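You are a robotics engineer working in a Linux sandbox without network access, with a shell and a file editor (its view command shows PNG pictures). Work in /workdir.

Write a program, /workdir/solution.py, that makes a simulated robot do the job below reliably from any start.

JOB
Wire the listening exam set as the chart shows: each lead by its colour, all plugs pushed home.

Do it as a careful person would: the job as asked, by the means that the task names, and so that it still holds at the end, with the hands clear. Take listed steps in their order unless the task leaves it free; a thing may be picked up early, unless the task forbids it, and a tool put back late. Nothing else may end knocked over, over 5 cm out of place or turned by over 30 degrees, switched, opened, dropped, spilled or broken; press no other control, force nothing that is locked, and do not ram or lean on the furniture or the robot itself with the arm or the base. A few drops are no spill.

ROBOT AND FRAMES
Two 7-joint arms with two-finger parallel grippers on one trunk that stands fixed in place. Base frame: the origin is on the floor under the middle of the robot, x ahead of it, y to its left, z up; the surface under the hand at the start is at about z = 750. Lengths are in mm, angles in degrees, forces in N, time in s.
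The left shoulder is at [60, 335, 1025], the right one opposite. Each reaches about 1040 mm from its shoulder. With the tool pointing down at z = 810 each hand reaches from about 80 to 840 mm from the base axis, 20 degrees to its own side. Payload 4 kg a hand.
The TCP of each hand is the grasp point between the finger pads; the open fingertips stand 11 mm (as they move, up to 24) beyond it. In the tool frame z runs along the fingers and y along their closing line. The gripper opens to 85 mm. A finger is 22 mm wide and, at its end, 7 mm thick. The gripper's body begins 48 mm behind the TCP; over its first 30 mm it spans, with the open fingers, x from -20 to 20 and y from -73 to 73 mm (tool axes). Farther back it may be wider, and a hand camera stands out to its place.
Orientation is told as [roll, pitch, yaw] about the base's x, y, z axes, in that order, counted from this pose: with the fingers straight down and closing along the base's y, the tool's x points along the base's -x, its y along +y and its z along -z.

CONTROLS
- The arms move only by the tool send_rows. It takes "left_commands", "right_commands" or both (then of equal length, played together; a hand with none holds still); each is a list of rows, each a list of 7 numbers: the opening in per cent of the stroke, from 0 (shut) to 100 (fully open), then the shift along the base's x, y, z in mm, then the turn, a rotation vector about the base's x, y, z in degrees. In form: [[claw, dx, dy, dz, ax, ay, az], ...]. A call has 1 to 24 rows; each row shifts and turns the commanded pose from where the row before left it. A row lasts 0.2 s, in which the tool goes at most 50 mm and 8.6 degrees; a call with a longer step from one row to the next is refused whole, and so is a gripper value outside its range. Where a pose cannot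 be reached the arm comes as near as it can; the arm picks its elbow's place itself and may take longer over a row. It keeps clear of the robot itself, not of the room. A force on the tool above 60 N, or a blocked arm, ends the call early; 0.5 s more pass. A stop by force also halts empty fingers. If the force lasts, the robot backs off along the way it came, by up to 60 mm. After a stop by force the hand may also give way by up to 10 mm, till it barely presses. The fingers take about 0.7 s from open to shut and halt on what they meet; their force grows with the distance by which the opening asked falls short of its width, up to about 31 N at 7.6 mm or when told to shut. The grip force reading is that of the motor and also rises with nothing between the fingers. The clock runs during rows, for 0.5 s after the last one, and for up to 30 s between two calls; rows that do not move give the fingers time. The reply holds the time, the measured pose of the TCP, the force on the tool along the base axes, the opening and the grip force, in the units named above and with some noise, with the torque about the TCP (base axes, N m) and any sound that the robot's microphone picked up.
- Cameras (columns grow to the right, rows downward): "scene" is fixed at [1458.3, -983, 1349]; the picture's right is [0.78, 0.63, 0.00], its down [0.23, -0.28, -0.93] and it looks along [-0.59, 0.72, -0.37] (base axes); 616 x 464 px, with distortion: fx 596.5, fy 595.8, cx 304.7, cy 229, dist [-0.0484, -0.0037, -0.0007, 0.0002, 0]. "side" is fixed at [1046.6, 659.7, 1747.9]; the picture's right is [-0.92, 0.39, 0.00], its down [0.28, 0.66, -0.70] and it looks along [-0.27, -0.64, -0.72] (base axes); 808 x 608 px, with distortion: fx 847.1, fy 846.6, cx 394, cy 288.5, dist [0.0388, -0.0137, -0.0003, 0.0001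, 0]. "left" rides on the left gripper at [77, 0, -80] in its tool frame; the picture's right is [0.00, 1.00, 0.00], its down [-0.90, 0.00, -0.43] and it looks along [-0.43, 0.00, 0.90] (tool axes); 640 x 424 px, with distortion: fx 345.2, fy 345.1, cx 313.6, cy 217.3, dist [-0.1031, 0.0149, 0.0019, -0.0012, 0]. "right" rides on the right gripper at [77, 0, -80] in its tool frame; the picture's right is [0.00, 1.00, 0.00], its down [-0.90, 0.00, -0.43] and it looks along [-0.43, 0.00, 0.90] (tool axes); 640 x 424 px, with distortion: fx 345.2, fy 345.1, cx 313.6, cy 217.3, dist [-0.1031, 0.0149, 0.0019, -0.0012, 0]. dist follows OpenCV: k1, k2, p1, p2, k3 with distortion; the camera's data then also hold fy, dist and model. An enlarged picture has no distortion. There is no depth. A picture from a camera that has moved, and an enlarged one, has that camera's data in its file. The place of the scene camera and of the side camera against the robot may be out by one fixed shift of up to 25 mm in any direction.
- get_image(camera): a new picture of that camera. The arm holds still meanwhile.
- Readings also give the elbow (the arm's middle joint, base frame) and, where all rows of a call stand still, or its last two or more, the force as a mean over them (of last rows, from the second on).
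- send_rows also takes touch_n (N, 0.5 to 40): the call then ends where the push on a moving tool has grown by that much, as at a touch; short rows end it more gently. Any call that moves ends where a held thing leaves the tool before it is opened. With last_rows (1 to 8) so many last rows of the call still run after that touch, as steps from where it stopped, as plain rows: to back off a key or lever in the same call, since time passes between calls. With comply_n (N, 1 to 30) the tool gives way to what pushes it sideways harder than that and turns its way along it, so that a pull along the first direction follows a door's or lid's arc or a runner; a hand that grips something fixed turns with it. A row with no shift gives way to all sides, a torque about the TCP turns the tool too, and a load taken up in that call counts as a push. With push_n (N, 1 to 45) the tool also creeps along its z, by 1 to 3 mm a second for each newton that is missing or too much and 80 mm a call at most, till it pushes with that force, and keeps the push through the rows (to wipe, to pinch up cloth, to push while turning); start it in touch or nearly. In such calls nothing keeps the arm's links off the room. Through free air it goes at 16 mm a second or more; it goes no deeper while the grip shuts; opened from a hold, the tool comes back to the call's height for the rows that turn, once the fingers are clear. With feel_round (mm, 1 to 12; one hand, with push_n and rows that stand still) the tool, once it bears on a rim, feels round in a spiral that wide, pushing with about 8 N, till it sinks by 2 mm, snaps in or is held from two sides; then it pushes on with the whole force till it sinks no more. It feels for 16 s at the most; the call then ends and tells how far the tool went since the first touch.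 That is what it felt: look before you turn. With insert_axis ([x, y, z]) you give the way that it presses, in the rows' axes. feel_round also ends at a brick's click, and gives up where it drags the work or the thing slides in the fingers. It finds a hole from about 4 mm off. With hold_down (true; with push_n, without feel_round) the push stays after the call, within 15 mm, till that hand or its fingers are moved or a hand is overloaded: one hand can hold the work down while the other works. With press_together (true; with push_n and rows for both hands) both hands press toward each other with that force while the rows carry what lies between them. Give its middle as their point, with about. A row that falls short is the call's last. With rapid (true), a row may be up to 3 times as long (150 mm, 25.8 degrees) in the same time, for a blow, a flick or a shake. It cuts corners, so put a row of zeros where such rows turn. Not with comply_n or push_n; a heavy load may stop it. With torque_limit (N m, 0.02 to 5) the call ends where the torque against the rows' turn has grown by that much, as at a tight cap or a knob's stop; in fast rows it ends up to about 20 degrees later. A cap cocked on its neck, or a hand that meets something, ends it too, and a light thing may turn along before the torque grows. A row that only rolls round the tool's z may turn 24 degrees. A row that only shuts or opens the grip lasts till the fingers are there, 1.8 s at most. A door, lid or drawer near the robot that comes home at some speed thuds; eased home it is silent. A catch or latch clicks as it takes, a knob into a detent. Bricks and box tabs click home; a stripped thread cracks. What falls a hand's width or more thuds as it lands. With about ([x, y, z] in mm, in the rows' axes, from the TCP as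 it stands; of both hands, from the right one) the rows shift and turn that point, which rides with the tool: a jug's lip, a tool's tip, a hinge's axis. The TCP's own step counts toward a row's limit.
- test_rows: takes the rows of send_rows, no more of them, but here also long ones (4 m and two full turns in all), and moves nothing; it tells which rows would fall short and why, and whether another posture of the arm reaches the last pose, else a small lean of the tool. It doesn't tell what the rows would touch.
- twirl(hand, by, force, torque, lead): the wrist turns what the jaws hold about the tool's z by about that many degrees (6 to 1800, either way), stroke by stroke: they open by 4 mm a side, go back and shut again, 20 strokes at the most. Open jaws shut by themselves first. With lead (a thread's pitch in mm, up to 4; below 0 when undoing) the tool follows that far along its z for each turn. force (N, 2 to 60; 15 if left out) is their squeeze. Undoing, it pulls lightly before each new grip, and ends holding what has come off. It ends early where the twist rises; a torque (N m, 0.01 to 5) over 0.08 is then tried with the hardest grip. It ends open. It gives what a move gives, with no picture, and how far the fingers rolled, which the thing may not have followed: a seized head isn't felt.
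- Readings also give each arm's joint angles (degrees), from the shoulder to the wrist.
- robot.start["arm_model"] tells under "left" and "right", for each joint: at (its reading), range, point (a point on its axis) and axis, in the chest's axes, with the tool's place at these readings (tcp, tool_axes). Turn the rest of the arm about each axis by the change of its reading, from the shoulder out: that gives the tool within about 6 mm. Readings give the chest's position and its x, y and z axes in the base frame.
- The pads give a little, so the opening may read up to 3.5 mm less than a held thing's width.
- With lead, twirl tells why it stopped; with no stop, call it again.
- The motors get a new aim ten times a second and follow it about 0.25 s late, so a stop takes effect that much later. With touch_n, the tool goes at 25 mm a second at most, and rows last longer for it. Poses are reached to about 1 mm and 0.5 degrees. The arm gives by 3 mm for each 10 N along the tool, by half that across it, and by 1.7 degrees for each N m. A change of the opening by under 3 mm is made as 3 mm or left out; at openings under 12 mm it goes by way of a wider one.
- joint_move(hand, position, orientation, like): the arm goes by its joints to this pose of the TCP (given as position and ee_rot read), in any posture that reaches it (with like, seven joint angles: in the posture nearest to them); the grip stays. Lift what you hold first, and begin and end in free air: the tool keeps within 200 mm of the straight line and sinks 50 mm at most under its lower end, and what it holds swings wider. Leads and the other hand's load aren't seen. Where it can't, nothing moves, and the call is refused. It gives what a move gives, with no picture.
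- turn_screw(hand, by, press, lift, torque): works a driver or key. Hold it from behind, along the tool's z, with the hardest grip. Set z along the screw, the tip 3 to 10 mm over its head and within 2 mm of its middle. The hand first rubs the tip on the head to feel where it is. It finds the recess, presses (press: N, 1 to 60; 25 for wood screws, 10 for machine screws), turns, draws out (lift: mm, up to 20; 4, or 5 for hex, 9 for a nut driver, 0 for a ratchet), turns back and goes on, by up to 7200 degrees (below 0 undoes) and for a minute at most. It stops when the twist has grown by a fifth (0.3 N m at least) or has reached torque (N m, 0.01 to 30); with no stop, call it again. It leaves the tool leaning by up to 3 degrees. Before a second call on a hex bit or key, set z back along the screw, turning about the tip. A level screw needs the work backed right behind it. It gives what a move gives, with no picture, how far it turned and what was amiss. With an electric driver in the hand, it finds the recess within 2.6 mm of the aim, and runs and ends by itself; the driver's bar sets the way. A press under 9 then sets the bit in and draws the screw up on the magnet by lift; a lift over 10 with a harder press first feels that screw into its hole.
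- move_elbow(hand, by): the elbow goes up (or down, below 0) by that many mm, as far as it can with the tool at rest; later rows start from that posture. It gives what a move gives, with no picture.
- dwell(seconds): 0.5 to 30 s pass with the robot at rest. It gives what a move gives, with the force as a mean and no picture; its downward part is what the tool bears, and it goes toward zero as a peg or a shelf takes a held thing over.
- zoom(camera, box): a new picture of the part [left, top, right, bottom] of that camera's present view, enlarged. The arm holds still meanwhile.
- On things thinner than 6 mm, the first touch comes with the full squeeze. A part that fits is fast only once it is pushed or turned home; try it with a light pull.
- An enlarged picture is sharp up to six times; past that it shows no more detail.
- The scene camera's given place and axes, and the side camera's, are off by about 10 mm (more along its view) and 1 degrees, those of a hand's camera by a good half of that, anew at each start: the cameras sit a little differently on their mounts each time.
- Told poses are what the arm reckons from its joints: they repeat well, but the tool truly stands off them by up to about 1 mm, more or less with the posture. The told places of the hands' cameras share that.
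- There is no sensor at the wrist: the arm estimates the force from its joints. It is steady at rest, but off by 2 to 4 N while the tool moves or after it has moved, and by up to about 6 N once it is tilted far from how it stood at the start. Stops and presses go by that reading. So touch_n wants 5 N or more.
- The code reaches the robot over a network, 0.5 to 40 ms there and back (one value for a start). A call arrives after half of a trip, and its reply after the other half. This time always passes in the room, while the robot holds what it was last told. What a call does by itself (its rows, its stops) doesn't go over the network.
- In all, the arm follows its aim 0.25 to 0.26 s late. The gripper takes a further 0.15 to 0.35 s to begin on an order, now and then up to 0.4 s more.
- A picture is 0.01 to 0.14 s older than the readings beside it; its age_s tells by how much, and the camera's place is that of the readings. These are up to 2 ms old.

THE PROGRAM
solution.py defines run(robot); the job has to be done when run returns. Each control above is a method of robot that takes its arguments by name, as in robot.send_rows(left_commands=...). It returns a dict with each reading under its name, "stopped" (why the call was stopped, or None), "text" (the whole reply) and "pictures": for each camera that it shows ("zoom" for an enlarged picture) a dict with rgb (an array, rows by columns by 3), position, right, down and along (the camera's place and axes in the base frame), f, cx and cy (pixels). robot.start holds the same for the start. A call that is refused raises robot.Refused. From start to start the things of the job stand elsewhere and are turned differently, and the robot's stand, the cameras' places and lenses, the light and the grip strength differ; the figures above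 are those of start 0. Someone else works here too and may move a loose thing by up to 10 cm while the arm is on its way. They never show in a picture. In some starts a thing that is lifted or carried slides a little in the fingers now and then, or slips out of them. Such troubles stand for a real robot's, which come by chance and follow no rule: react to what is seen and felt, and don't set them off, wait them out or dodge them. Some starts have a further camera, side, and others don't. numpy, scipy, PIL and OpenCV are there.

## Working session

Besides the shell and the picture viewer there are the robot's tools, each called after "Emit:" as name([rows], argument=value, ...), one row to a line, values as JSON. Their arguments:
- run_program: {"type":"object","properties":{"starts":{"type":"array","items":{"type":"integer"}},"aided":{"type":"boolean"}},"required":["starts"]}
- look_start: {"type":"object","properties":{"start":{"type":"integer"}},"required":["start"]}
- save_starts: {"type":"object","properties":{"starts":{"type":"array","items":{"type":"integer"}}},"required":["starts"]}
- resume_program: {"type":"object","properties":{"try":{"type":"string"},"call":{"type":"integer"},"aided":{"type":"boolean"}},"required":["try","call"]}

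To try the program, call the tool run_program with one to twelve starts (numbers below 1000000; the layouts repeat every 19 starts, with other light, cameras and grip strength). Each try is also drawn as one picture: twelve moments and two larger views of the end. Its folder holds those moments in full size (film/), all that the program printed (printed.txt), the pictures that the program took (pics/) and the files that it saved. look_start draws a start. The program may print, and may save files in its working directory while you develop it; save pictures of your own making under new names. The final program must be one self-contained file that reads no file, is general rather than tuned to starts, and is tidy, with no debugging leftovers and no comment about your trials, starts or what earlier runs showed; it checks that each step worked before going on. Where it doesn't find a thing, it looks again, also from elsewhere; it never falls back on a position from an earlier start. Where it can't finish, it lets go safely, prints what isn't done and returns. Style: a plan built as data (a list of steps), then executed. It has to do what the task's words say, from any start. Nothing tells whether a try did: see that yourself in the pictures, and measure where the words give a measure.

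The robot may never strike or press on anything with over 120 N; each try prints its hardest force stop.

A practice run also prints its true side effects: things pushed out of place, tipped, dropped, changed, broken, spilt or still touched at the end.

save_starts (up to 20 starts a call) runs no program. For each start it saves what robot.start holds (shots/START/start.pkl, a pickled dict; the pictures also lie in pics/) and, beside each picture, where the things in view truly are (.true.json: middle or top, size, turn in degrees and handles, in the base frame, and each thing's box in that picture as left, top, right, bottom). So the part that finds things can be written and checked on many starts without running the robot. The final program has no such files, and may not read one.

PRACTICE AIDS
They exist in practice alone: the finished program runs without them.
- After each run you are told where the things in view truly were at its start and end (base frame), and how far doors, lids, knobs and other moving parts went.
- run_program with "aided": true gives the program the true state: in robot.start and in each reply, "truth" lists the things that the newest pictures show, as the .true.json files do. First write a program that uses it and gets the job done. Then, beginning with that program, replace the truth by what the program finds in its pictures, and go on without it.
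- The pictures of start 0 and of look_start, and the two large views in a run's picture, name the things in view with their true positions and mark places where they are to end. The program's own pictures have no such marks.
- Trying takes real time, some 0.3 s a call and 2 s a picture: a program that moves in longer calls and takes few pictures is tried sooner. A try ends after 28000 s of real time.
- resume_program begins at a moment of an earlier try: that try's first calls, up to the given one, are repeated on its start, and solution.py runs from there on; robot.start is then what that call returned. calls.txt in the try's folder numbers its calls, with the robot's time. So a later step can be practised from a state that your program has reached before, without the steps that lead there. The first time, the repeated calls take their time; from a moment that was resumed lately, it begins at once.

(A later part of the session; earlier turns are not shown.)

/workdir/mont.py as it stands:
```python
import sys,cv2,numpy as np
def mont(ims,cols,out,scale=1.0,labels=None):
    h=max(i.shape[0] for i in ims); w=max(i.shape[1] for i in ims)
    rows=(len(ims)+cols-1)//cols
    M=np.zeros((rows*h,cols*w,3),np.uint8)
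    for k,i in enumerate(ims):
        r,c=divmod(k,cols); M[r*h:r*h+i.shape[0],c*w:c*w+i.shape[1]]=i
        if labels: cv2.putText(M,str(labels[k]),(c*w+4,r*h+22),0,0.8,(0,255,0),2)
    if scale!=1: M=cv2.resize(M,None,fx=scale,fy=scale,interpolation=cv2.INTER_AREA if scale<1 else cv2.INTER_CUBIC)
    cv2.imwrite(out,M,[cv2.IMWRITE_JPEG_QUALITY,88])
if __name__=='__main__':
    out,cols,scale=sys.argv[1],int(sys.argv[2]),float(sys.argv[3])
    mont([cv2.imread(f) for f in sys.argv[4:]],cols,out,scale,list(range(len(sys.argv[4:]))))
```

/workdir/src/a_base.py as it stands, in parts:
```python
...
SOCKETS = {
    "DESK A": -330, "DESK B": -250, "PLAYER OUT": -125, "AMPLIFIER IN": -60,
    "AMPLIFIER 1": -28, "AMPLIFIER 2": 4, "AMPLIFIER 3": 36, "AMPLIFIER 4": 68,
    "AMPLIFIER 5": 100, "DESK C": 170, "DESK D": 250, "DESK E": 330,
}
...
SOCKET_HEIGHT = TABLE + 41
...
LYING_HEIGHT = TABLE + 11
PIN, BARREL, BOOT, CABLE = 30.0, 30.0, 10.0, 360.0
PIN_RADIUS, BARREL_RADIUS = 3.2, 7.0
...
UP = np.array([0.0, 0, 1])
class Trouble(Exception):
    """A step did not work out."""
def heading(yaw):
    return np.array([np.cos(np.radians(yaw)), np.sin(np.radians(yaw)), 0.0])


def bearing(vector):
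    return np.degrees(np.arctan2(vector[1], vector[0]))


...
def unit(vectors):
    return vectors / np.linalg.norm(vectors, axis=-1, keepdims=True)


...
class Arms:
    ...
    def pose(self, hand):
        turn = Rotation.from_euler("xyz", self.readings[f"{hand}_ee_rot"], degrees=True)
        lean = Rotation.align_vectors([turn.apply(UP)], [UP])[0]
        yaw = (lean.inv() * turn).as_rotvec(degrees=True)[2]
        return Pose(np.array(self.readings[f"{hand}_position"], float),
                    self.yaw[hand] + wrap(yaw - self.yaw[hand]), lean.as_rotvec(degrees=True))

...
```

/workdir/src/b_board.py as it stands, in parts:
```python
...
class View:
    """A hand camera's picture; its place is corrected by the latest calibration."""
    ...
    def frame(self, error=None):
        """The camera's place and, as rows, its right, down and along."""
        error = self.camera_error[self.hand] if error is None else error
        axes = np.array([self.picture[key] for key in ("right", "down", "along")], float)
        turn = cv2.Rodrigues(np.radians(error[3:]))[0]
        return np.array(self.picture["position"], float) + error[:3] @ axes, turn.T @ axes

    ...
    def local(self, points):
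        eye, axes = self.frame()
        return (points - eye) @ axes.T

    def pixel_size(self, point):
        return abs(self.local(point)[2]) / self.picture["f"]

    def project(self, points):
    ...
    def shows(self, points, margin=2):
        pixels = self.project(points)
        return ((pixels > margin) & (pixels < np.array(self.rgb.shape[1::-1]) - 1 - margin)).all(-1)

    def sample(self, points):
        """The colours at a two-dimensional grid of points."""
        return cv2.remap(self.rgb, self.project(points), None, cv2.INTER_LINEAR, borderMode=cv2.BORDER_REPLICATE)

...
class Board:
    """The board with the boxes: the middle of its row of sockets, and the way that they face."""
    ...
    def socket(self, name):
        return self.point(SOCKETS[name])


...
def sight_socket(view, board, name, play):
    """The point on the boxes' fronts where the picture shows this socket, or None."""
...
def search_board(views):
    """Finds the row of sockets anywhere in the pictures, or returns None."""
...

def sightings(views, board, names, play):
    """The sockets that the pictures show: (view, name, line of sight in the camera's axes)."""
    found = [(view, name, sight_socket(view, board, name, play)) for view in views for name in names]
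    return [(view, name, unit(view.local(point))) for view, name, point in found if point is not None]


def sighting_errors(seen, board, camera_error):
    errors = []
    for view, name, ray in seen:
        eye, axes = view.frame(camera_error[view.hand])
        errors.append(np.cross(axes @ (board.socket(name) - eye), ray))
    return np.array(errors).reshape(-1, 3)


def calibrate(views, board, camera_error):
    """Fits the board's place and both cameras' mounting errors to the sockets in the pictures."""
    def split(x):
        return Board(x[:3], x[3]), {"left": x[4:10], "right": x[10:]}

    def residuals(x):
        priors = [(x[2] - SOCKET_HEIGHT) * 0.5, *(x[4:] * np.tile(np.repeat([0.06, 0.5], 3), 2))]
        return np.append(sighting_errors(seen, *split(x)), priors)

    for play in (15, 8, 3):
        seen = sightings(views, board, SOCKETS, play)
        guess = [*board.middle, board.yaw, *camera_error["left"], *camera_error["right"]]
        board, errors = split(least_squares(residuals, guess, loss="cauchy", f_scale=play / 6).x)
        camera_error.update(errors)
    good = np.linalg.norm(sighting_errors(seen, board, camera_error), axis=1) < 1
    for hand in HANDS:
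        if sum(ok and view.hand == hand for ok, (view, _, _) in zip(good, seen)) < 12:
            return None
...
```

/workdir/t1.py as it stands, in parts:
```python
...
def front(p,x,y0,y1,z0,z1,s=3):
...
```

```bash
cd /workdir && cat > rp.py <<'EOF'
import pickle,cv2,numpy as np,glob,os,types
from mont import mont
np.set_printoptions(precision=2,suppress=True,linewidth=200)
def core(*parts):
    m=types.ModuleType('core'); import sys; sys.modules['core']=m
    exec(compile(''.join(open('src/'+p+'.py').read() for p in parts),'core','exec'),m.__dict__); return m
def load(d):
    L=pickle.load(open(f'runs/{d}/log.pkl','rb'))
    for n,k,r in L:
        for p in (r.get('pictures') or {}).values(): p['rgb']=cv2.imdecode(p['rgb'],1)
    return L
def pics(L): return [(i,k['camera'],list(r['pictures'].values())[0]) for i,(n,k,r) in enumerate(L) if n in('get_image','zoom')]
def truth_plugs(T):
    out=[]; red=sorted([t['centre'] for t in T if t['name']=='red plug'],key=lambda c:c[1]); d=np.array(red[1])-red[0]; d[2]=0; d/=np.linalg.norm(d)
    for t in T:
        if t['name'].endswith('lead'):
            c=np.array(t['centre'],float); c[2]=761; col=t['name'].split()[0]
            ps=sorted([np.array(u['centre'],float) for u in T if u['name']==col+' plug'],key=lambda c:c[1])
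            if len(ps)<2: ps=[c-210*d,c+210*d]
            out+=[(col,ps[0]-5*d,-d),(col,ps[1]+5*d,d)]
    return out
EOF
cat > e1.py <<'EOF'
from rp import *
C=core('a_base','b_board'); cal={}
ims=[]
for s in (20,21,22,23,24,27,30,31):
    L=load(f'008_start{s}'); P=pics(L); err={h:np.zeros(6) for h in C.HANDS}
    V=[C.View(h,p,err) for i,h,p in P]
    b=C.calibrate(V[:14],C.search_board(V[:2]),err); cal[s]=(b.middle,b.yaw,err)
    seen=C.sightings(V[:14],b,C.SOCKETS,3); e=np.linalg.norm(C.sighting_errors(seen,b,err),axis=1)
    print(s,[sum(v is w for w,_,_ in seen) for v in V[:14]],'med',np.median(e).round(2),'>1:',(e>1).sum())
    for v in V[14:16]:
        lg=np.log(v.rgb+4); wb=np.median((lg-lg[...,1:2]).reshape(-1,3),0); top=np.percentile(lg.min(2),[50,97])
        o=[]
        for col,f,d in truth_plugs(L[0][2]['truth']):
            X=f-np.linspace(6,24,7)[None,:,None]*d
            if v.shows(X).all():
                c=np.median(np.log(v.sample(X)[0]+4),0)-wb; o.append(f'{col[:4]} {c[0]-c[1]:.2f} {c[2]-c[1]:.2f} {c.max()-top[1]:.2f}')
        print('  ',np.exp(top).round(),'|'.join(o))
    ims+=[v.rgb[...,::-1].astype('u1') for v in (V[0],V[3],V[14],V[17])]
pickle.dump(cal,open('cal008.pkl','wb'))
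mont(ims[:20],4,'view/a.jpg',0.7)
EOF
python e1.py
```

```text
20 [5, 7, 4, 3, 5, 5, 5, 4, 3, 3, 4, 5, 9, 7] med 0.47 >1: 3
   [ 49. 159.] grey -0.03 0.03 -0.38|red 1.08 -0.03 -0.22|yell 0.14 -1.08 -0.04|gree -0.68 -0.50 -0.55|blue -0.54 0.60 -0.43|whit -0.03 -0.04 0.10
   [ 51. 181.] grey -0.03 0.01 -0.46|red 0.77 -0.05 -0.32|yell -0.00 0.02 -2.05|gree -0.49 -0.39 -0.44|blue -0.37 0.50 -0.35|whit -0.02 -0.04 -0.07
21 [5, 7, 4, 3, 4, 3, 5, 2, 3, 3, 5, 4, 9, 8] med 0.36 >1: 9
   [ 46. 139.] grey -0.03 0.01 -0.33|red 0.86 -0.04 -0.18|yell 0.14 -1.03 -0.01|gree -0.60 -0.45 -0.46|blue -0.50 0.57 -0.38|whit -0.03 -0.05 0.09
   [ 65. 198.] grey -0.02 0.03 -0.47|red 1.00 -0.04 -0.43|yell 0.01 -0.07 -1.07|gree -0.53 -0.41 -0.53|blue -0.46 0.53 -0.46|whit -0.01 -0.03 -0.11
22 [4, 7, 2, 3, 3, 3, 4, 3, 3, 3, 5, 5, 7, 9] med 0.67 >1: 15
   [ 56. 166.] grey -0.05 0.01 -0.23|red 0.99 -0.06 -0.23|yell 0.10 -0.92 0.03|gree -0.55 -0.43 -0.39|blue -0.42 0.52 -0.29|whit -0.04 -0.03 0.10
   [ 50. 164.] grey -0.04 0.05 -0.29|red 0.96 -0.03 -0.30|yell 0.02 0.03 -1.77|gree -0.48 -0.36 -0.35|blue -0.38 0.51 -0.28|whit -0.02 -0.01 0.02
23 [4, 9, 4, 3, 4, 4, 5, 3, 3, 3, 5, 5, 9, 8] med 0.2 >1: 0
   [ 70. 185.] grey -0.03 -0.00 -0.31|red 0.02 -0.03 -0.77|yell 0.13 -1.03 0.01|gree -0.62 -0.49 -0.45|blue -0.51 0.53 -0.37|whit -0.03 -0.05 0.17
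   [ 64. 189.] grey -0.03 0.00 -0.38|red 0.75 -0.02 -0.22|yell 0.10 -0.88 -0.02|gree -0.45 -0.35 -0.34|blue -0.38 0.47 -0.33|whit -0.01 -0.04 0.00
24 [8, 6, 5, 3, 4, 4, 5, 4, 3, 3, 5, 4, 10, 9] med 0.32 >1: 1
   [ 62. 181.] grey -0.04 -0.00 -0.29|red 1.17 -0.04 -0.26|yell 0.12 -0.95 0.02|gree -0.58 -0.45 -0.47|blue -0.42 0.48 -0.29|whit -0.03 -0.04 0.08
   [ 68. 207.] grey -0.03 -0.01 -0.41|red 0.70 -0.04 -0.24|yell 0.13 -0.87 -0.07|gree -0.46 -0.38 -0.42|blue -0.35 0.49 -0.39|whit -0.01 -0.03 -0.03
27 [7, 5, 4, 3, 5, 4, 5, 3, 3, 3, 6, 4, 8, 7] med 0.31 >1: 1
   [ 61. 168.] grey -0.03 -0.01 -0.28|red 0.97 -0.03 -0.20|yell 0.13 -1.01 0.01|gree -0.55 -0.44 -0.39|blue -0.47 0.51 -0.35|whit -0.02 -0.04 0.10
   [ 53. 179.] grey -0.02 -0.02 -0.37|red 1.02 -0.04 -0.40|yell 0.14 -0.95 -0.03|gree -0.53 -0.44 -0.41|blue -0.35 0.46 -0.38|whit -0.01 -0.04 -0.02
30 [6, 6, 6, 3, 5, 3, 5, 3, 3, 3, 4, 4, 10, 8] med 0.29 >1: 0
   [ 47. 152.] grey -0.03 0.01 -0.28|red 1.15 -0.06 -0.26|yell 0.13 -0.98 0.05|gree -0.58 -0.46 -0.48|blue -0.40 0.51 -0.31|whit -0.03 -0.02 0.10
   [ 46. 174.] grey -0.03 0.00 -0.37|red 0.92 -0.04 -0.37|yell 0.14 -0.90 0.01|gree -0.54 -0.42 -0.48|blue -0.34 0.48 -0.37|whit -0.02 -0.03 -0.01
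31 [5, 6, 4, 3, 4, 3, 5, 3, 3, 3, 7, 4, 7, 9] med 0.3 >1: 1
   [ 46. 153.] grey -0.03 0.01 -0.34|red 0.90 -0.04 -0.20|yell 0.13 -1.01 0.00|gree -0.63 -0.49 -0.51|blue -0.49 0.55 -0.35|whit -0.02 -0.02 0.10
   [ 50. 170.] grey -0.02 0.01 -0.37|red 1.06 -0.04 -0.36|yell 0.04 -0.05 -1.71|gree -0.51 -0.40 -0.42|blue -0.36 0.47 -0.29|whit -0.00 -0.05 -0.07
```

View /workdir/view/a.jpg

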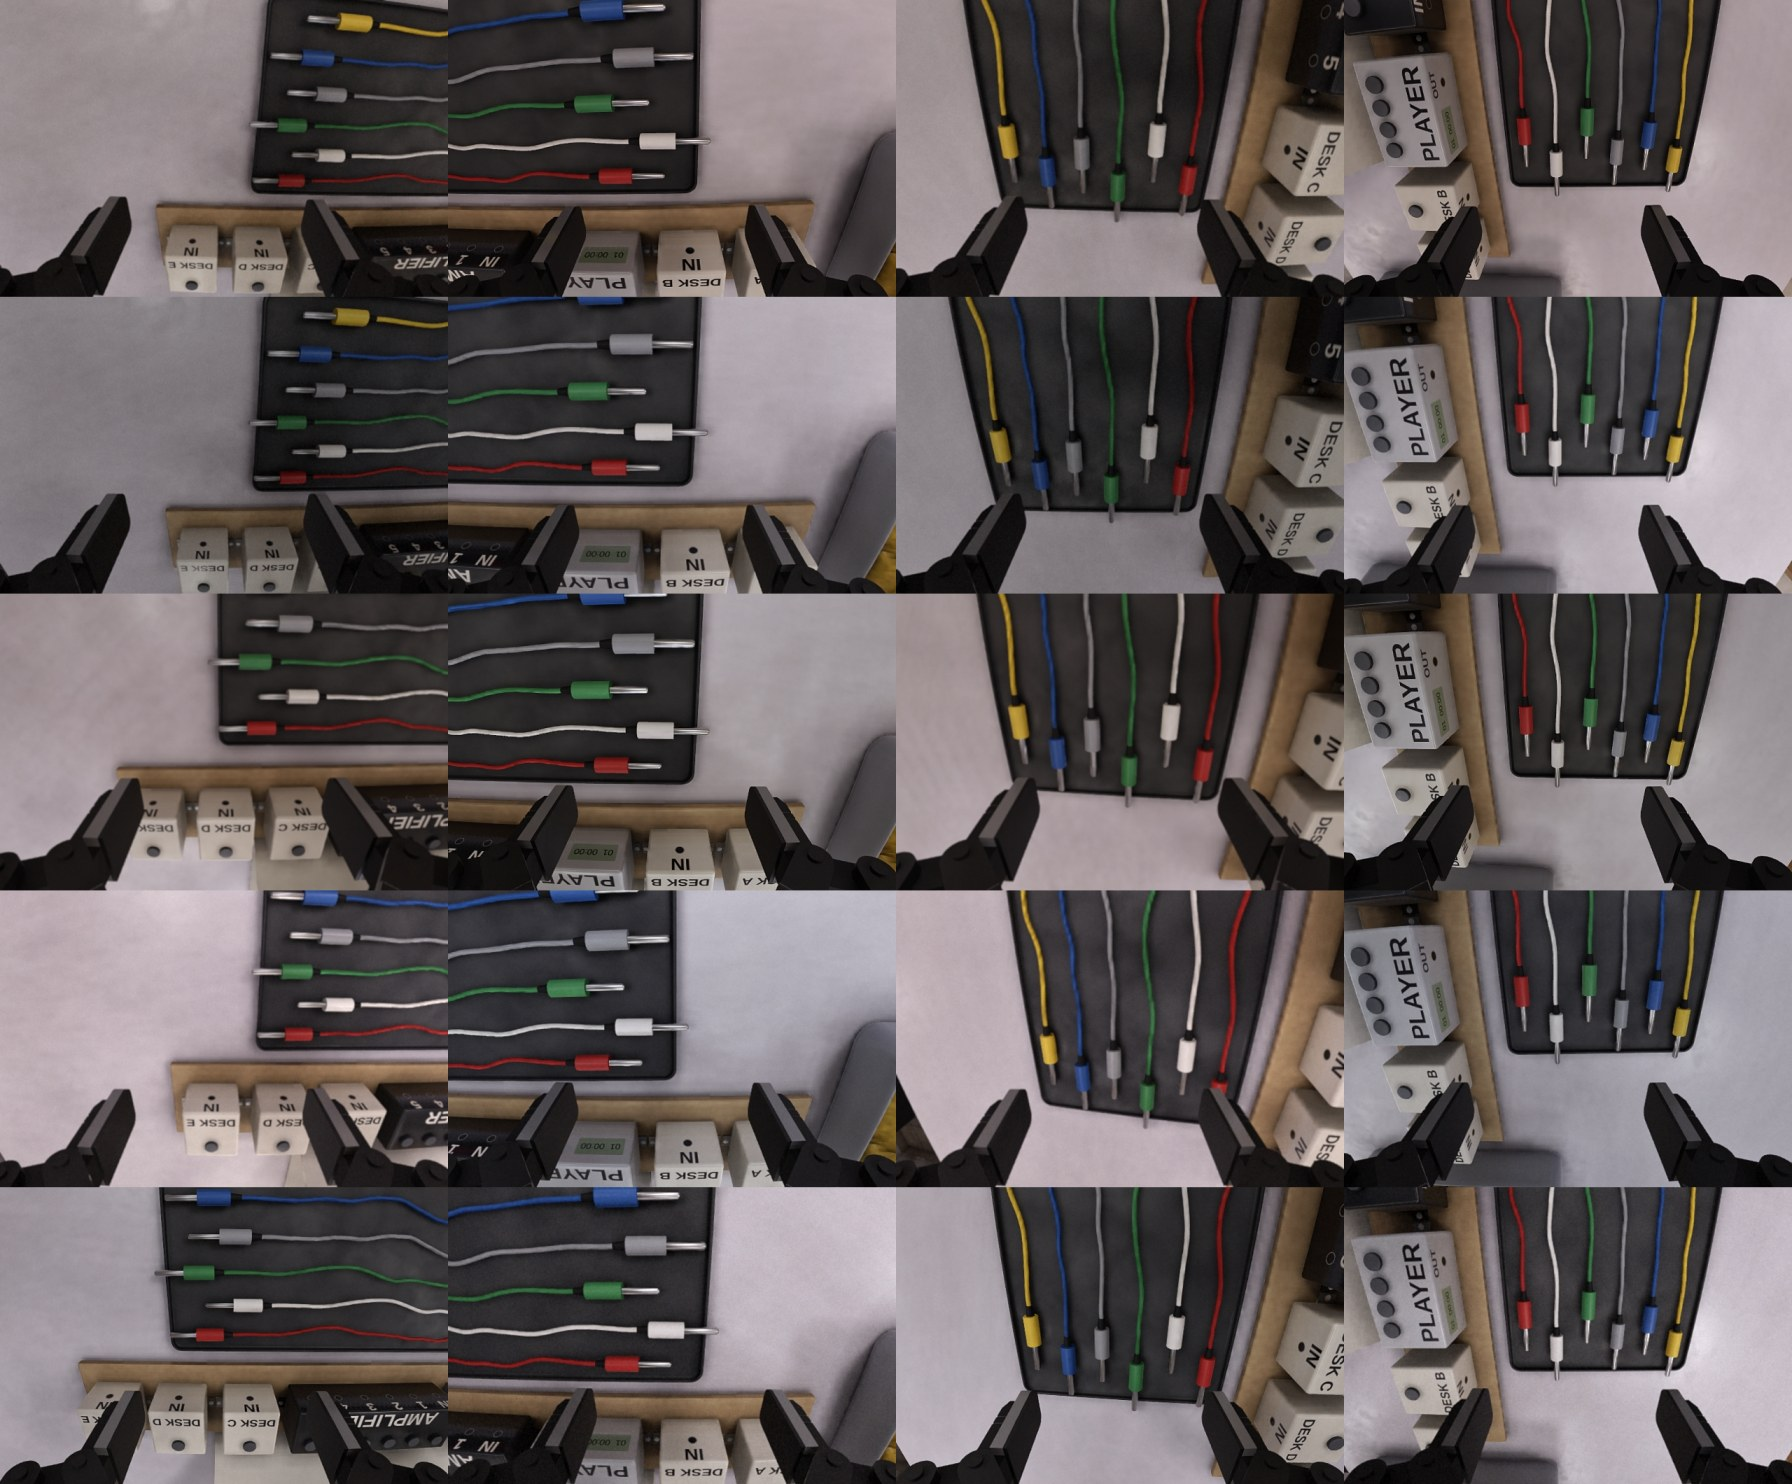

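```bash
cd /workdir && cat > e2.py <<'EOF'
from rp import *
from scipy.optimize import least_squares
np.set_printoptions(precision=1)
C=core('a_base','b_board'); cal=pickle.load(open('cal008.pkl','rb')); N=list(C.SOCKETS)
for s in cal:
    L=load(f'008_start{s}'); P=pics(L); m,yaw,err=cal[s]; b=C.Board(m,yaw)
    V=[C.View(h,p,err) for i,h,p in P]
    seen=C.sightings(V[:14],b,C.SOCKETS,5)
    def res(x):
        e={'left':x[:6],'right':x[6:12]}; R=[]
        for v,n,ray in seen:
            eye,ax=v.frame(e[v.hand]); o=x[12:].reshape(2,-1)[:,N.index(n)]
            R.append(np.cross(ax@(b.socket(n)+o[0]*b.side+o[1]*b.out-eye),ray))
        return np.r_[np.ravel(R),x[:12]*np.tile(np.repeat([.06,.5],3),2),x[12:]*0.02]
    f=least_squares(res,np.r_[err['left'],err['right'],np.zeros(24)],loss='cauchy',f_scale=.5)
    e=np.linalg.norm(f.fun[:-36].reshape(-1,3),axis=1)
    print(s,'med %.2f'%np.median(e),(e>1).sum(),f.x[:12]-np.r_[err['left'],err['right']]); print('   side',f.x[12:24],'\n   out ',f.x[24:])
EOF
python e2.py
```

```text
20 med 0.38 2 [ 0.3 -0.2  0.3 -0.1  0.  -0.  -1.  -0.4  0.4 -0.1  0.1 -0. ]
   side [ 0.7  0.8  0.9  0.5  0.4  0.2 -0.1 -0.3 -0.5 -0.6 -0.6 -0.8] 
   out  [ 0.6  0.2 -0.1  0.  -0.  -0.   0.   0.   0.1  0.1  0.2  0.2]
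21 med 0.25 7 [ 0.3  0.1 -0.3  0.   0.   0.  -2.1 -0.8  0.3 -0.1  0.2 -0.1]
   side [ 1.2  1.5  1.5  1.4  1.3  1.  -0.8 -0.8 -0.6 -0.5 -0.4 -0.3] 
   out  [ 1.2  0.7  0.3  0.1  0.1  0.1 -0.3 -0.2 -0.  -0.1  0.1  0.2]
22 med 0.30 5 [-0.1  1.6  0.3  0.4 -0.2  0.2  1.7  0.1 -2.   0.1 -0.1  0. ]
   side [-2.6 -2.2 -1.  -0.2  0.5  1.   1.6  1.8  1.7  1.3  1.1  1. ] 
   out  [-0.7 -0.6 -0.1 -0.4 -0.2 -0.1 -0.6 -0.4 -0.1 -0.   0.4  0.8]
23 med 0.18 0 [ 0.2 -0.1  0.1 -0.  -0.  -0.  -0.2 -0.1  0.2 -0.   0.  -0. ]
   side [ 0.3  0.3  0.2  0.  -0.  -0.2 -0.2 -0.2 -0.2 -0.2 -0.2 -0.2] 
   out  [ 0.2  0.2  0.1  0.2  0.2  0.   0.1  0.  -0.1  0.   0.1  0.1]
24 med 0.21 0 [-0.5  0.1 -0.4  0.   0.   0.   0.8  0.5 -0.5  0.1 -0.  -0. ]
   side [-1.2 -1.1 -0.8 -0.6 -0.3 -0.   0.2  0.2  0.5  0.5  0.6  0.6] 
   out  [-0.3 -0.3 -0.1 -0.2 -0.2 -0.2 -0.3 -0.3 -0.2 -0.2 -0.1 -0.1]
27 med 0.23 0 [ 0.4  0.1  0.6  0.  -0.   0.  -0.4 -0.9  0.  -0.2 -0.   0. ]
   side [ 0.4  0.7  0.7  0.8  0.8  0.5  0.2  0.  -0.1 -0.3 -0.6 -0.8] 
   out  [ 0.1  0.1  0.2  0.1  0.1  0.1  0.1 -0.   0.   0.2  0.3  0.7]
30 med 0.25 2 [-0.3  0.5  0.1  0.1 -0.   0.1  1.2  0.1 -0.7  0.  -0.1  0. ]
   side [-1.1 -1.1 -0.8 -0.4 -0.   0.5  0.4  0.6  0.7  0.5  0.4  0.3] 
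   out  [-0.6 -0.3 -0.2 -0.2 -0.2 -0.2 -0.3 -0.3 -0.2 -0.2 -0.1  0.1]
31 med 0.29 1 [ 0.   0.1 -0.5  0.  -0.   0.   0.1  0.2 -0.1  0.   0.   0. ]
   side [-0.3 -0.2 -0.1 -0.2 -0.2 -0.4 -0.3 -0.2 -0.   0.2  0.3  0.3] 
   out  [-0.1 -0.1 -0.1 -0.  -0.  -0.4 -0.3 -0.3 -0.1 -0.  -0.2 -0.4]
```

```bash
cd /workdir/src && python - <<'EOF'
s=open('b_board.py').read()
i=s.index('def sightings(')
s=s[:i]+'''def sightings(views, board, names, play):
    """The sockets that the pictures show: (view, name, line of sight in the camera's axes)."""
    found = [(view, name, sight_socket(view, board, name, play)) for view in views for name in names]
    return [(view, name, unit(view.local(point))) for view, name, point in found if point is not None]


def sighting_errors(seen, board, camera_error=None):
    errors = []
    for view, name, ray in seen:
        eye, axes = view.frame(camera_error)
        errors.append(np.cross(axes @ (board.socket(name) - eye), ray))
    return np.array(errors).reshape(-1, 3)


def calibrate(views, board):
    """Fits one camera's mounting error and the board's place to the sockets in its pictures."""
    def residuals(x):
        priors = [(x[2] - SOCKET_HEIGHT) * 0.5, *(x[4:] * np.repeat([0.06, 0.5], 3))]
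        return np.append(sighting_errors(seen, Board(x[:3], x[3]), x[4:]), priors)

    hand, camera_error = views[0].hand, views[0].camera_error
    for play in (15, 8, 3):
        seen = sightings(views, board, SOCKETS, play)
        guess = [*board.middle, board.yaw, *camera_error[hand]]
        fit = least_squares(residuals, guess, loss="cauchy", f_scale=play / 6).x
        board, camera_error[hand] = Board(fit[:3], fit[3]), fit[4:]
    if np.sum(np.linalg.norm(sighting_errors(seen, board), axis=1) < 1) < 12:
        raise Trouble(f"the {hand} camera saw too few sockets")
    return board

'''
open('b_board.py','w').write(s)
EOF
cat > c_plug.py <<'EOF'

# ------------------------------------------------------------------------------------ the plugs

# Log ratios of red and of blue to green on the coloured barrels.
TINTS = {"red": (1.0, -0.04), "yellow": (0.13, -0.98), "green": (-0.55, -0.44), "blue": (-0.42, 0.51)}


@dataclass
class Plug:
    """The middle of a barrel's front face, the direction of the pin, and how well the pictures agree."""
    front: np.ndarray
    axis: np.ndarray
    score: float = 0.0

    def point(self, ahead):
        return self.front + ahead * self.axis

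    @property
    def yaw(self):
        return bearing(self.axis)

    @property
    def rise(self):
        return np.degrees(np.arcsin(self.axis[2]))


def plug_shape():
    """Points of a plug's outline: place along it, radius, angle round it, and -1, 0, 1 for rear, side, front."""
    sides = [(ahead, BARREL_RADIUS) for ahead in np.linspace(-27, -2, 7)]
    sides += [(ahead, PIN_RADIUS) for ahead in np.linspace(8, 27, 5)]
    sides += [(-33, 4.1), (-36, 3.7), (-39, 3.2)]
    shape = [(ahead, radius, angle, 0) for ahead, radius in sides for angle in (0, 180)]
    shape += [(0, BARREL_RADIUS, angle, 1) for angle in (30, 45, 60, 80, 100, 120, 135, 150)]
    shape += [(PIN, PIN_RADIUS, angle, 1) for angle in (55, 80, 100, 125)]
    shape += [(-BARREL, BARREL_RADIUS, angle, -1) for angle in (30, 45, 135, 150)]
    shape += [(-BARREL, 4.5, angle, 1) for angle in (50, 75, 105, 130)]
    shape += [(-BARREL - BOOT, 2.4, angle, 1) for angle in (70, 110)]
    return np.array(shape).T


PLUG_SHAPE = plug_shape()


def outlines(view, fronts, axes):
    """For many plugs at once: the points of the outline that the camera sees, and the normals there."""
    ahead, radius, angle, end = (row[:, None] for row in PLUG_SHAPE)
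    axes = axes[:, None]
    centres = fronts[:, None] + ahead * axes
    sight = unit(centres - view.eye)
    slant = (sight * axes).sum(-1, keepdims=True)
    across = unit(np.cross(axes, sight))
    cos, sin = np.cos(np.radians(angle)), np.sin(np.radians(angle))
    points = centres + radius * (cos * across - end * sin * np.sign(slant) * unit(sight - slant * axes))
    return points, unit(cos * (abs(slant) + 1e-3) * across + end * sin * unit(axes - slant * sight))


def outline_scores(view, fronts, axes, span):
    """From 0 to 1: how much of each plug's outline lies on edges in the picture."""
    points, normals = outlines(view, fronts, axes)
    span = max(span, 0.8 * view.pixel_size(fronts.mean(0)))
    inner, outer = view.sample(points - span * normals), view.sample(points + span * normals)
    contrast = np.linalg.norm(inner - outer, axis=-1) / (np.linalg.norm(inner + outer, axis=-1) + 40)
    return (contrast / (contrast + 0.12) * view.shows(points)).mean(1)


def fit_plug(views, guess, along=3.0, across=2.0, up=0.1, yaw=6.0, pitch=0.1):
    """Fits a plug's outline to the pictures; the numbers say how far off the guess may be."""
    random = np.random.default_rng(0)
    side = unit(np.cross(UP, guess.axis))
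    frame = np.array([guess.axis, side, np.cross(guess.axis, side)])
    doubt = np.array([along, across, up, yaw, pitch])

    def plugs(changes):
        changes = changes * doubt
        axes = unit(guess.axis + np.tan(np.radians(np.clip(changes[:, 3:], -70, 70))) @ frame[1:])
        return guess.point(-BARREL / 2) + changes[:, :3] @ frame + axes * BARREL / 2, axes

    mean, spread = np.zeros(5), np.eye(5)
    for span in np.geomspace(1.8, 0.15, 16):
        changes = random.multivariate_normal(mean, spread, 400, method="cholesky")
        scores = np.mean([outline_scores(view, *plugs(changes), span) for view in views], 0)
        best = changes[np.argsort(0.002 * (changes ** 2).sum(1) - scores)[:40]]
        mean, spread = best.mean(0), 0.25 * spread + np.cov(best.T) + 1e-6 * np.eye(5)
    fronts, axes = plugs(mean[None])
    return Plug(fronts[0], axes[0], float(np.mean([outline_scores(view, fronts, axes, 0.6) for view in views])))


def has_colour(view, rgb, colour):
    """Which of these colours from a picture could be a barrel of that colour."""
    whole, logs = np.log(view.rgb[::4, ::4].reshape(-1, 3) + 4), np.log(rgb + 4)
    cast = np.median(whole - whole[:, 1:2], axis=0)
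    tint = (logs - logs[..., 1:2] - cast)[..., ::2]
    if colour in TINTS:
        model = np.array(TINTS[colour])
        strength = tint @ model / (model @ model)
        return (strength > 0.6) & (np.linalg.norm(tint - strength[..., None] * model, axis=-1) < 0.22 * strength)
    light = logs.mean(-1) - np.percentile(whole.mean(1), 97)
    low, high = (-0.24, 1) if colour == "white" else (-0.9, -0.2)
    return (np.linalg.norm(tint, axis=-1) < 0.15) & (low < light) & (light < high)


def barrel_colour(view, plug):
    return np.median(view.sample(plug.front - np.linspace(5, 25, 11)[None, :, None] * plug.axis)[0], axis=0)


def spot_plugs(view, colour, height=LYING_HEIGHT):
    """The plugs of that colour that lie flat in a picture, the clearest first."""
    steps = np.arange(-300, 300, 2.0)
    grid = np.stack([*np.meshgrid(view.eye[0] + steps, view.eye[1] + steps, indexing="ij"),
                     np.full((len(steps),) * 2, height)], -1)
    rgb = view.sample(grid)
    light = rgb.max(-1)
    core = cv2.erode((has_colour(view, rgb, colour) & view.shows(grid, 8)).astype(np.uint8), np.ones((3, 3))) > 0
    fronts, axes = [], []
    for yaw in range(0, 360, 8):
        def at(image, ahead):
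            return np.roll(image, np.round(-ahead * heading(yaw)[:2] / 2).astype(int), (0, 1))
        boot = np.minimum(at(light, -19), at(light, -23)) < 0.5 * light
        fronts.append(grid[core & at(core, 8) & at(core, -8) & boot] + heading(yaw) * BARREL / 2)
        axes.append(np.tile(heading(yaw), (len(fronts[-1]), 1)))
    fronts, axes = np.concatenate(fronts), np.concatenate(axes)
    scores = np.concatenate([[]] + [outline_scores(view, fronts[i:i + 4000], axes[i:i + 4000], 2.0)
                                    for i in range(0, len(fronts), 4000)])
    found = []
    for _ in range(5):
        if not (scores > 0.3).any():
            break
        best = scores.argmax()
        plug = fit_plug([view], Plug(fronts[best], axes[best]), up=2.0)
        scores[(np.linalg.norm(fronts - fronts[best], axis=1) < 14) & (axes @ axes[best] > 0)] = 0
        if has_colour(view, barrel_colour(view, plug), colour):
            found.append(plug)
    return sorted(found, key=lambda plug: -plug.score)

EOF
cd .. && cat > e3.py <<'EOF'
from rp import *
import time
C=core('a_base','b_board','c_plug'); cal={}
def draw(v,plugs,k=1):
    im=cv2.resize(v.rgb[...,::-1].astype('u1'),None,fx=k,fy=k,interpolation=cv2.INTER_CUBIC)
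    for p in plugs:
        for u in v.project(C.outlines(v,p.front[None],p.axis[None])[0])[0]: cv2.circle(im,tuple(np.round(((u+.5)*k-.5)*16).astype(int)),16,(255,0,255),-1,cv2.LINE_AA,4)
    return im
if __name__=='__main__':
  for s in (20,21,22,23,24,27,30,31):
    L=load(f'008_start{s}'); P=pics(L); err={h:np.zeros(6) for h in C.HANDS}
    V=[C.View(h,p,err) for i,h,p in P]; b0=C.search_board(V[:2])
    B={h:C.calibrate([v for v in V[:14] if v.hand==h],b0) for h in C.HANDS}; cal[s]=(B['left'].middle,B['left'].yaw,err)
    print(s,B['left'].middle-B['right'].middle,round(B['left'].yaw-B['right'].yaw,2))
    if s not in (20,22,30): continue
    T=truth_plugs(L[0][2]['truth']); t=time.time()
    for v in (V[0],V[14],V[17]):
        o=[]
        for col in C.CHART:
            for p in C.spot_plugs(v,col):
                c,f,d=min(T,key=lambda t:np.linalg.norm(t[1]-p.front)); e=p.front-f
                o.append(f'{col[:4]} {p.score:.2f} '+(f'{e[0]:.0f},{e[1]:.0f},{e[2]:.0f}' if c==col and np.linalg.norm(e)<10 and d@p.axis>.9 else 'X'))
        print('  ','|'.join(o))
    print(time.time()-t)
  pickle.dump(cal,open('cal008.pkl','wb'))
EOF
python e3.py
```

```text
20 [ 2.26 -1.62  0.14] -0.19
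   grey 0.59 X|grey 0.59 1,-4,-0|grey 0.42 X|grey 0.39 X|grey 0.36 X|red 0.58 1,-1,2|red 0.56 X|red 0.40 X|red 0.40 X|red 0.38 X|yell 0.64 X|yell 0.58 1,-4,-0|yell 0.29 X|gree 0.55 1,-2,0|gree 0.53 X|blue 0.57 1,-2,3|blue 0.53 X|whit 0.66 X|whit 0.62 0,-2,-1|whit 0.38 X|whit 0.38 X|whit 0.36 X
   grey 0.60 1,0,-2|grey 0.48 X|grey 0.42 X|grey 0.40 X|grey 0.37 X|red 0.59 0,0,-0|red 0.46 X|red 0.39 X|yell 0.66 2,0,-1|yell 0.56 X|yell 0.44 X|yell 0.36 X|gree 0.53 1,1,-2|gree 0.44 X|gree 0.31 X|blue 0.60 1,1,-1|blue 0.46 X|blue 0.33 X|whit 0.64 0,0,-2|whit 0.55 X|whit 0.40 X|whit 0.38 X|whit 0.37 X
   grey 0.67 -1,2,0|grey 0.50 X|grey 0.44 X|grey 0.39 X|grey 0.39 X|red 0.62 -2,1,-3|red 0.49 X|yell 0.71 -1,2,-1|yell 0.58 X|yell 0.40 X|gree 0.61 -1,2,-2|gree 0.50 X|blue 0.63 0,1,-4|blue 0.49 X|whit 0.71 -2,1,-1|whit 0.54 X|whit 0.46 X|whit 0.38 X|whit 0.37 X
10.380057573318481
21 [-0.38 -2.77  0.04] -0.16
22 [-4.19  2.43  0.07] 0.14
   grey 0.60 -2,-1,4|grey 0.59 X|grey 0.40 X|grey 0.35 X|grey 0.28 X|red 0.58 -1,-1,0|red 0.58 -2,-1,-1|red 0.57 X|red 0.38 X|red 0.30 X|gree 0.54 -1,0,-0|gree 0.52 X|gree 0.26 X|whit 0.65 X|whit 0.60 -0,-2,2|whit 0.35 X|whit 0.34 X|whit 0.33 X
   grey 0.62 0,1,-1|grey 0.49 X|grey 0.36 X|grey 0.35 X|grey 0.34 X|red 0.57 -0,2,-0|red 0.47 X|yell 0.64 0,1,-0|yell 0.55 X|yell 0.38 X|yell 0.38 7,-7,1|yell 0.33 X|gree 0.51 0,2,-1|gree 0.44 X|blue 0.60 1,0,1|blue 0.45 X|blue 0.30 X|blue 0.30 X|whit 0.66 0,1,-0|whit 0.56 X|whit 0.35 X|whit 0.29 X|whit 0.28 X
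   grey 0.69 3,-3,1|grey 0.51 X|grey 0.45 X|grey 0.41 X|grey 0.39 X|red 0.66 2,-4,-3|red 0.49 X|yell 0.72 4,-4,-1|yell 0.58 X|gree 0.64 4,-4,-4|gree 0.50 X|gree 0.31 X|gree 0.28 X|blue 0.63 5,-5,-3|blue 0.50 X|blue 0.29 X|whit 0.71 3,-3,-1|whit 0.58 X|whit 0.39 X|whit 0.38 X|whit 0.37 X
10.597985744476318
23 [ 1.09 -0.62 -0.25] -0.08
24 [-0.24  2.24 -0.01] -0.15
27 [-1.92 -1.47  0.11] 0.02
30 [-2.48  1.61 -0.07] 0.02
   grey 0.63 -1,-0,-1|grey 0.61 X|grey 0.40 X|grey 0.39 X|grey 0.38 X|red 0.61 -0,0,3|red 0.58 X|red 0.42 2,-0,3|red 0.41 X|red 0.39 X|yell 0.66 X|yell 0.63 -1,-1,1|yell 0.36 X|gree 0.56 -1,0,-1|gree 0.54 X|gree 0.38 -5,-0,-1|gree 0.30 X|blue 0.62 -1,0,2|blue 0.54 X|whit 0.67 X|whit 0.63 -0,-1,2|whit 0.37 X|whit 0.36 X|whit 0.35 X
   grey 0.62 -0,1,-2|grey 0.48 X|grey 0.37 X|grey 0.34 X|grey 0.34 X|red 0.60 -1,1,-1|red 0.48 X|red 0.34 X|red 0.33 X|red 0.30 X|yell 0.67 -0,0,-0|yell 0.55 X|yell 0.55 X|yell 0.40 X|gree 0.54 -1,2,-2|gree 0.46 X|gree 0.45 X|blue 0.61 -0,1,-0|blue 0.61 -1,1,0|blue 0.45 X|blue 0.31 X|whit 0.68 -1,1,-1|whit 0.55 X|whit 0.40 X|whit 0.39 X|whit 0.35 X
   grey 0.70 2,-1,1|grey 0.54 X|grey 0.47 X|grey 0.40 X|grey 0.38 X|red 0.63 1,-2,-4|red 0.51 X|yell 0.69 2,-2,-1|yell 0.58 X|yell 0.45 X|yell 0.39 X|gree 0.61 1,-2,-1|gree 0.50 X|gree 0.33 X|gree 0.29 X|blue 0.65 3,-2,-2|blue 0.50 X|blue 0.30 X|whit 0.66 2,-2,-0|whit 0.56 X|whit 0.45 X|whit 0.38 X|whit 0.38 X
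11.626715660095215
31 [1.91 0.49 0.02] -0.11
```

```bash
cd /workdir && cat > e4.py <<'EOF'
from e3 import *
cal={}
for s in (20,21,22,23,24,27,30,31):
    L=load(f'008_start{s}'); P=pics(L); err={h:np.zeros(6) for h in C.HANDS}
    V=[C.View(h,p,err) for i,h,p in P]; b0=C.search_board(V[:2])
    B={h:C.calibrate([v for v in V[:18] if v.hand==h],b0) for h in C.HANDS}; cal[s]=(B['left'].middle,B['left'].yaw,err)
    print(s,B['left'].middle-B['right'].middle,round(B['left'].yaw-B['right'].yaw,2),[len(C.sightings([v],B[v.hand],C.SOCKETS,3)) for v in V[14:18]])
    for v in V[18:]:
        # fingertip edge as the calibrated camera sees it
        st=L[P[V.index(v)][0]-1-(v.hand=='right')][2]
pickle.dump(cal,open('cal008.pkl','wb'))
ims=[]
from scipy.spatial.transform import Rotation as Rot
for s in (21,22,23,24):
    for l in pickle.load(open(f'runs/007_start{s}/log.pkl','rb')):
        if l['tag'] in('shut','front a1','front A'):
            h=l['cam']; v=C.View(h,l['pic'],cal[s][2]); st=l['state']; R=Rot.from_euler('xyz',st[h+'_ee_rot'],degrees=True).as_matrix()*[-1,1,-1]; p0=np.array(st[h+'_position'])
            g=C.Plug(p0+R@[-21,0,19],-R[:,0]); p=C.fit_plug([v],g,along=3,across=1.5,up=2.5,yaw=2,pitch=5)
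            print(s,l['tag'],h,(p.front-p0)@R,(p.axis@R*57.3)[1:],round(p.score,2))
            if s in (21,23): ims.append(draw(v,[p],2)[100:800,400:880])
mont(ims,4,'view/a.jpg')
EOF
python e4.py
```

```text
20 [ 2.49 -1.45  0.15] -0.21 [4, 3, 2, 3]
21 [-0.37 -2.85  0.06] -0.15 [3, 3, 2, 2]
22 [-4.15  2.2   0.06] 0.16 [1, 2, 2, 2]
23 [ 1.19 -0.42 -0.32] -0.07 [2, 2, 2, 2]
24 [-0.33  2.18 -0.15] -0.14 [3, 1, 2, 2]
27 [-1.91 -1.64  0.1 ] 0.0 [2, 1, 2, 2]
30 [-2.61  1.72 -0.08] 0.04 [4, 2, 2, 1]
31 [1.87 0.39 0.04] -0.09 [3, 3, 2, 2]
21 shut left [-20.44   0.44  19.75] [-0.08  1.2 ] 0.63
21 shut right [-19.74   0.9   19.99] [0.13 0.52] 0.59
21 front A right [-27.12  -2.41  24.08] [ 0.43 -7.89] 0.62
21 front a1 left [-23.12   1.    20.41] [-0.26 -4.36] 0.68
22 shut left [-17.38   0.76  15.55] [1.16 2.11] 0.61
22 shut right [-26.8    1.49  23.47] [ 0.2  -2.22] 0.55
22 front A right [-25.04   1.11  23.81] [ 0.67 -3.02] 0.59
22 front a1 left [-24.08   0.5   22.73] [ 0.11 -2.96] 0.61
23 shut left [-23.68  -0.35  24.33] [-0.35 -2.8 ] 0.6
23 shut right [-18.99  -0.81  17.49] [-0.58  2.49] 0.56
23 front A right [-27.09   0.6   23.16] [ 0.27 -4.42] 0.6
23 front a1 left [-18.2    0.95  18.59] [-0.82  0.43] 0.6
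24 shut left [-19.87   0.28  16.84] [-0.03  2.04] 0.64
24 shut right [-23.04   0.99  19.86] [-0.47  1.95] 0.59
24 front A right [-24.84   2.13  23.28] [ 0.5  -4.97] 0.62
24 front a1 left [-22.16  -0.8   19.09] [ 0.19 -0.22] 0.64
```

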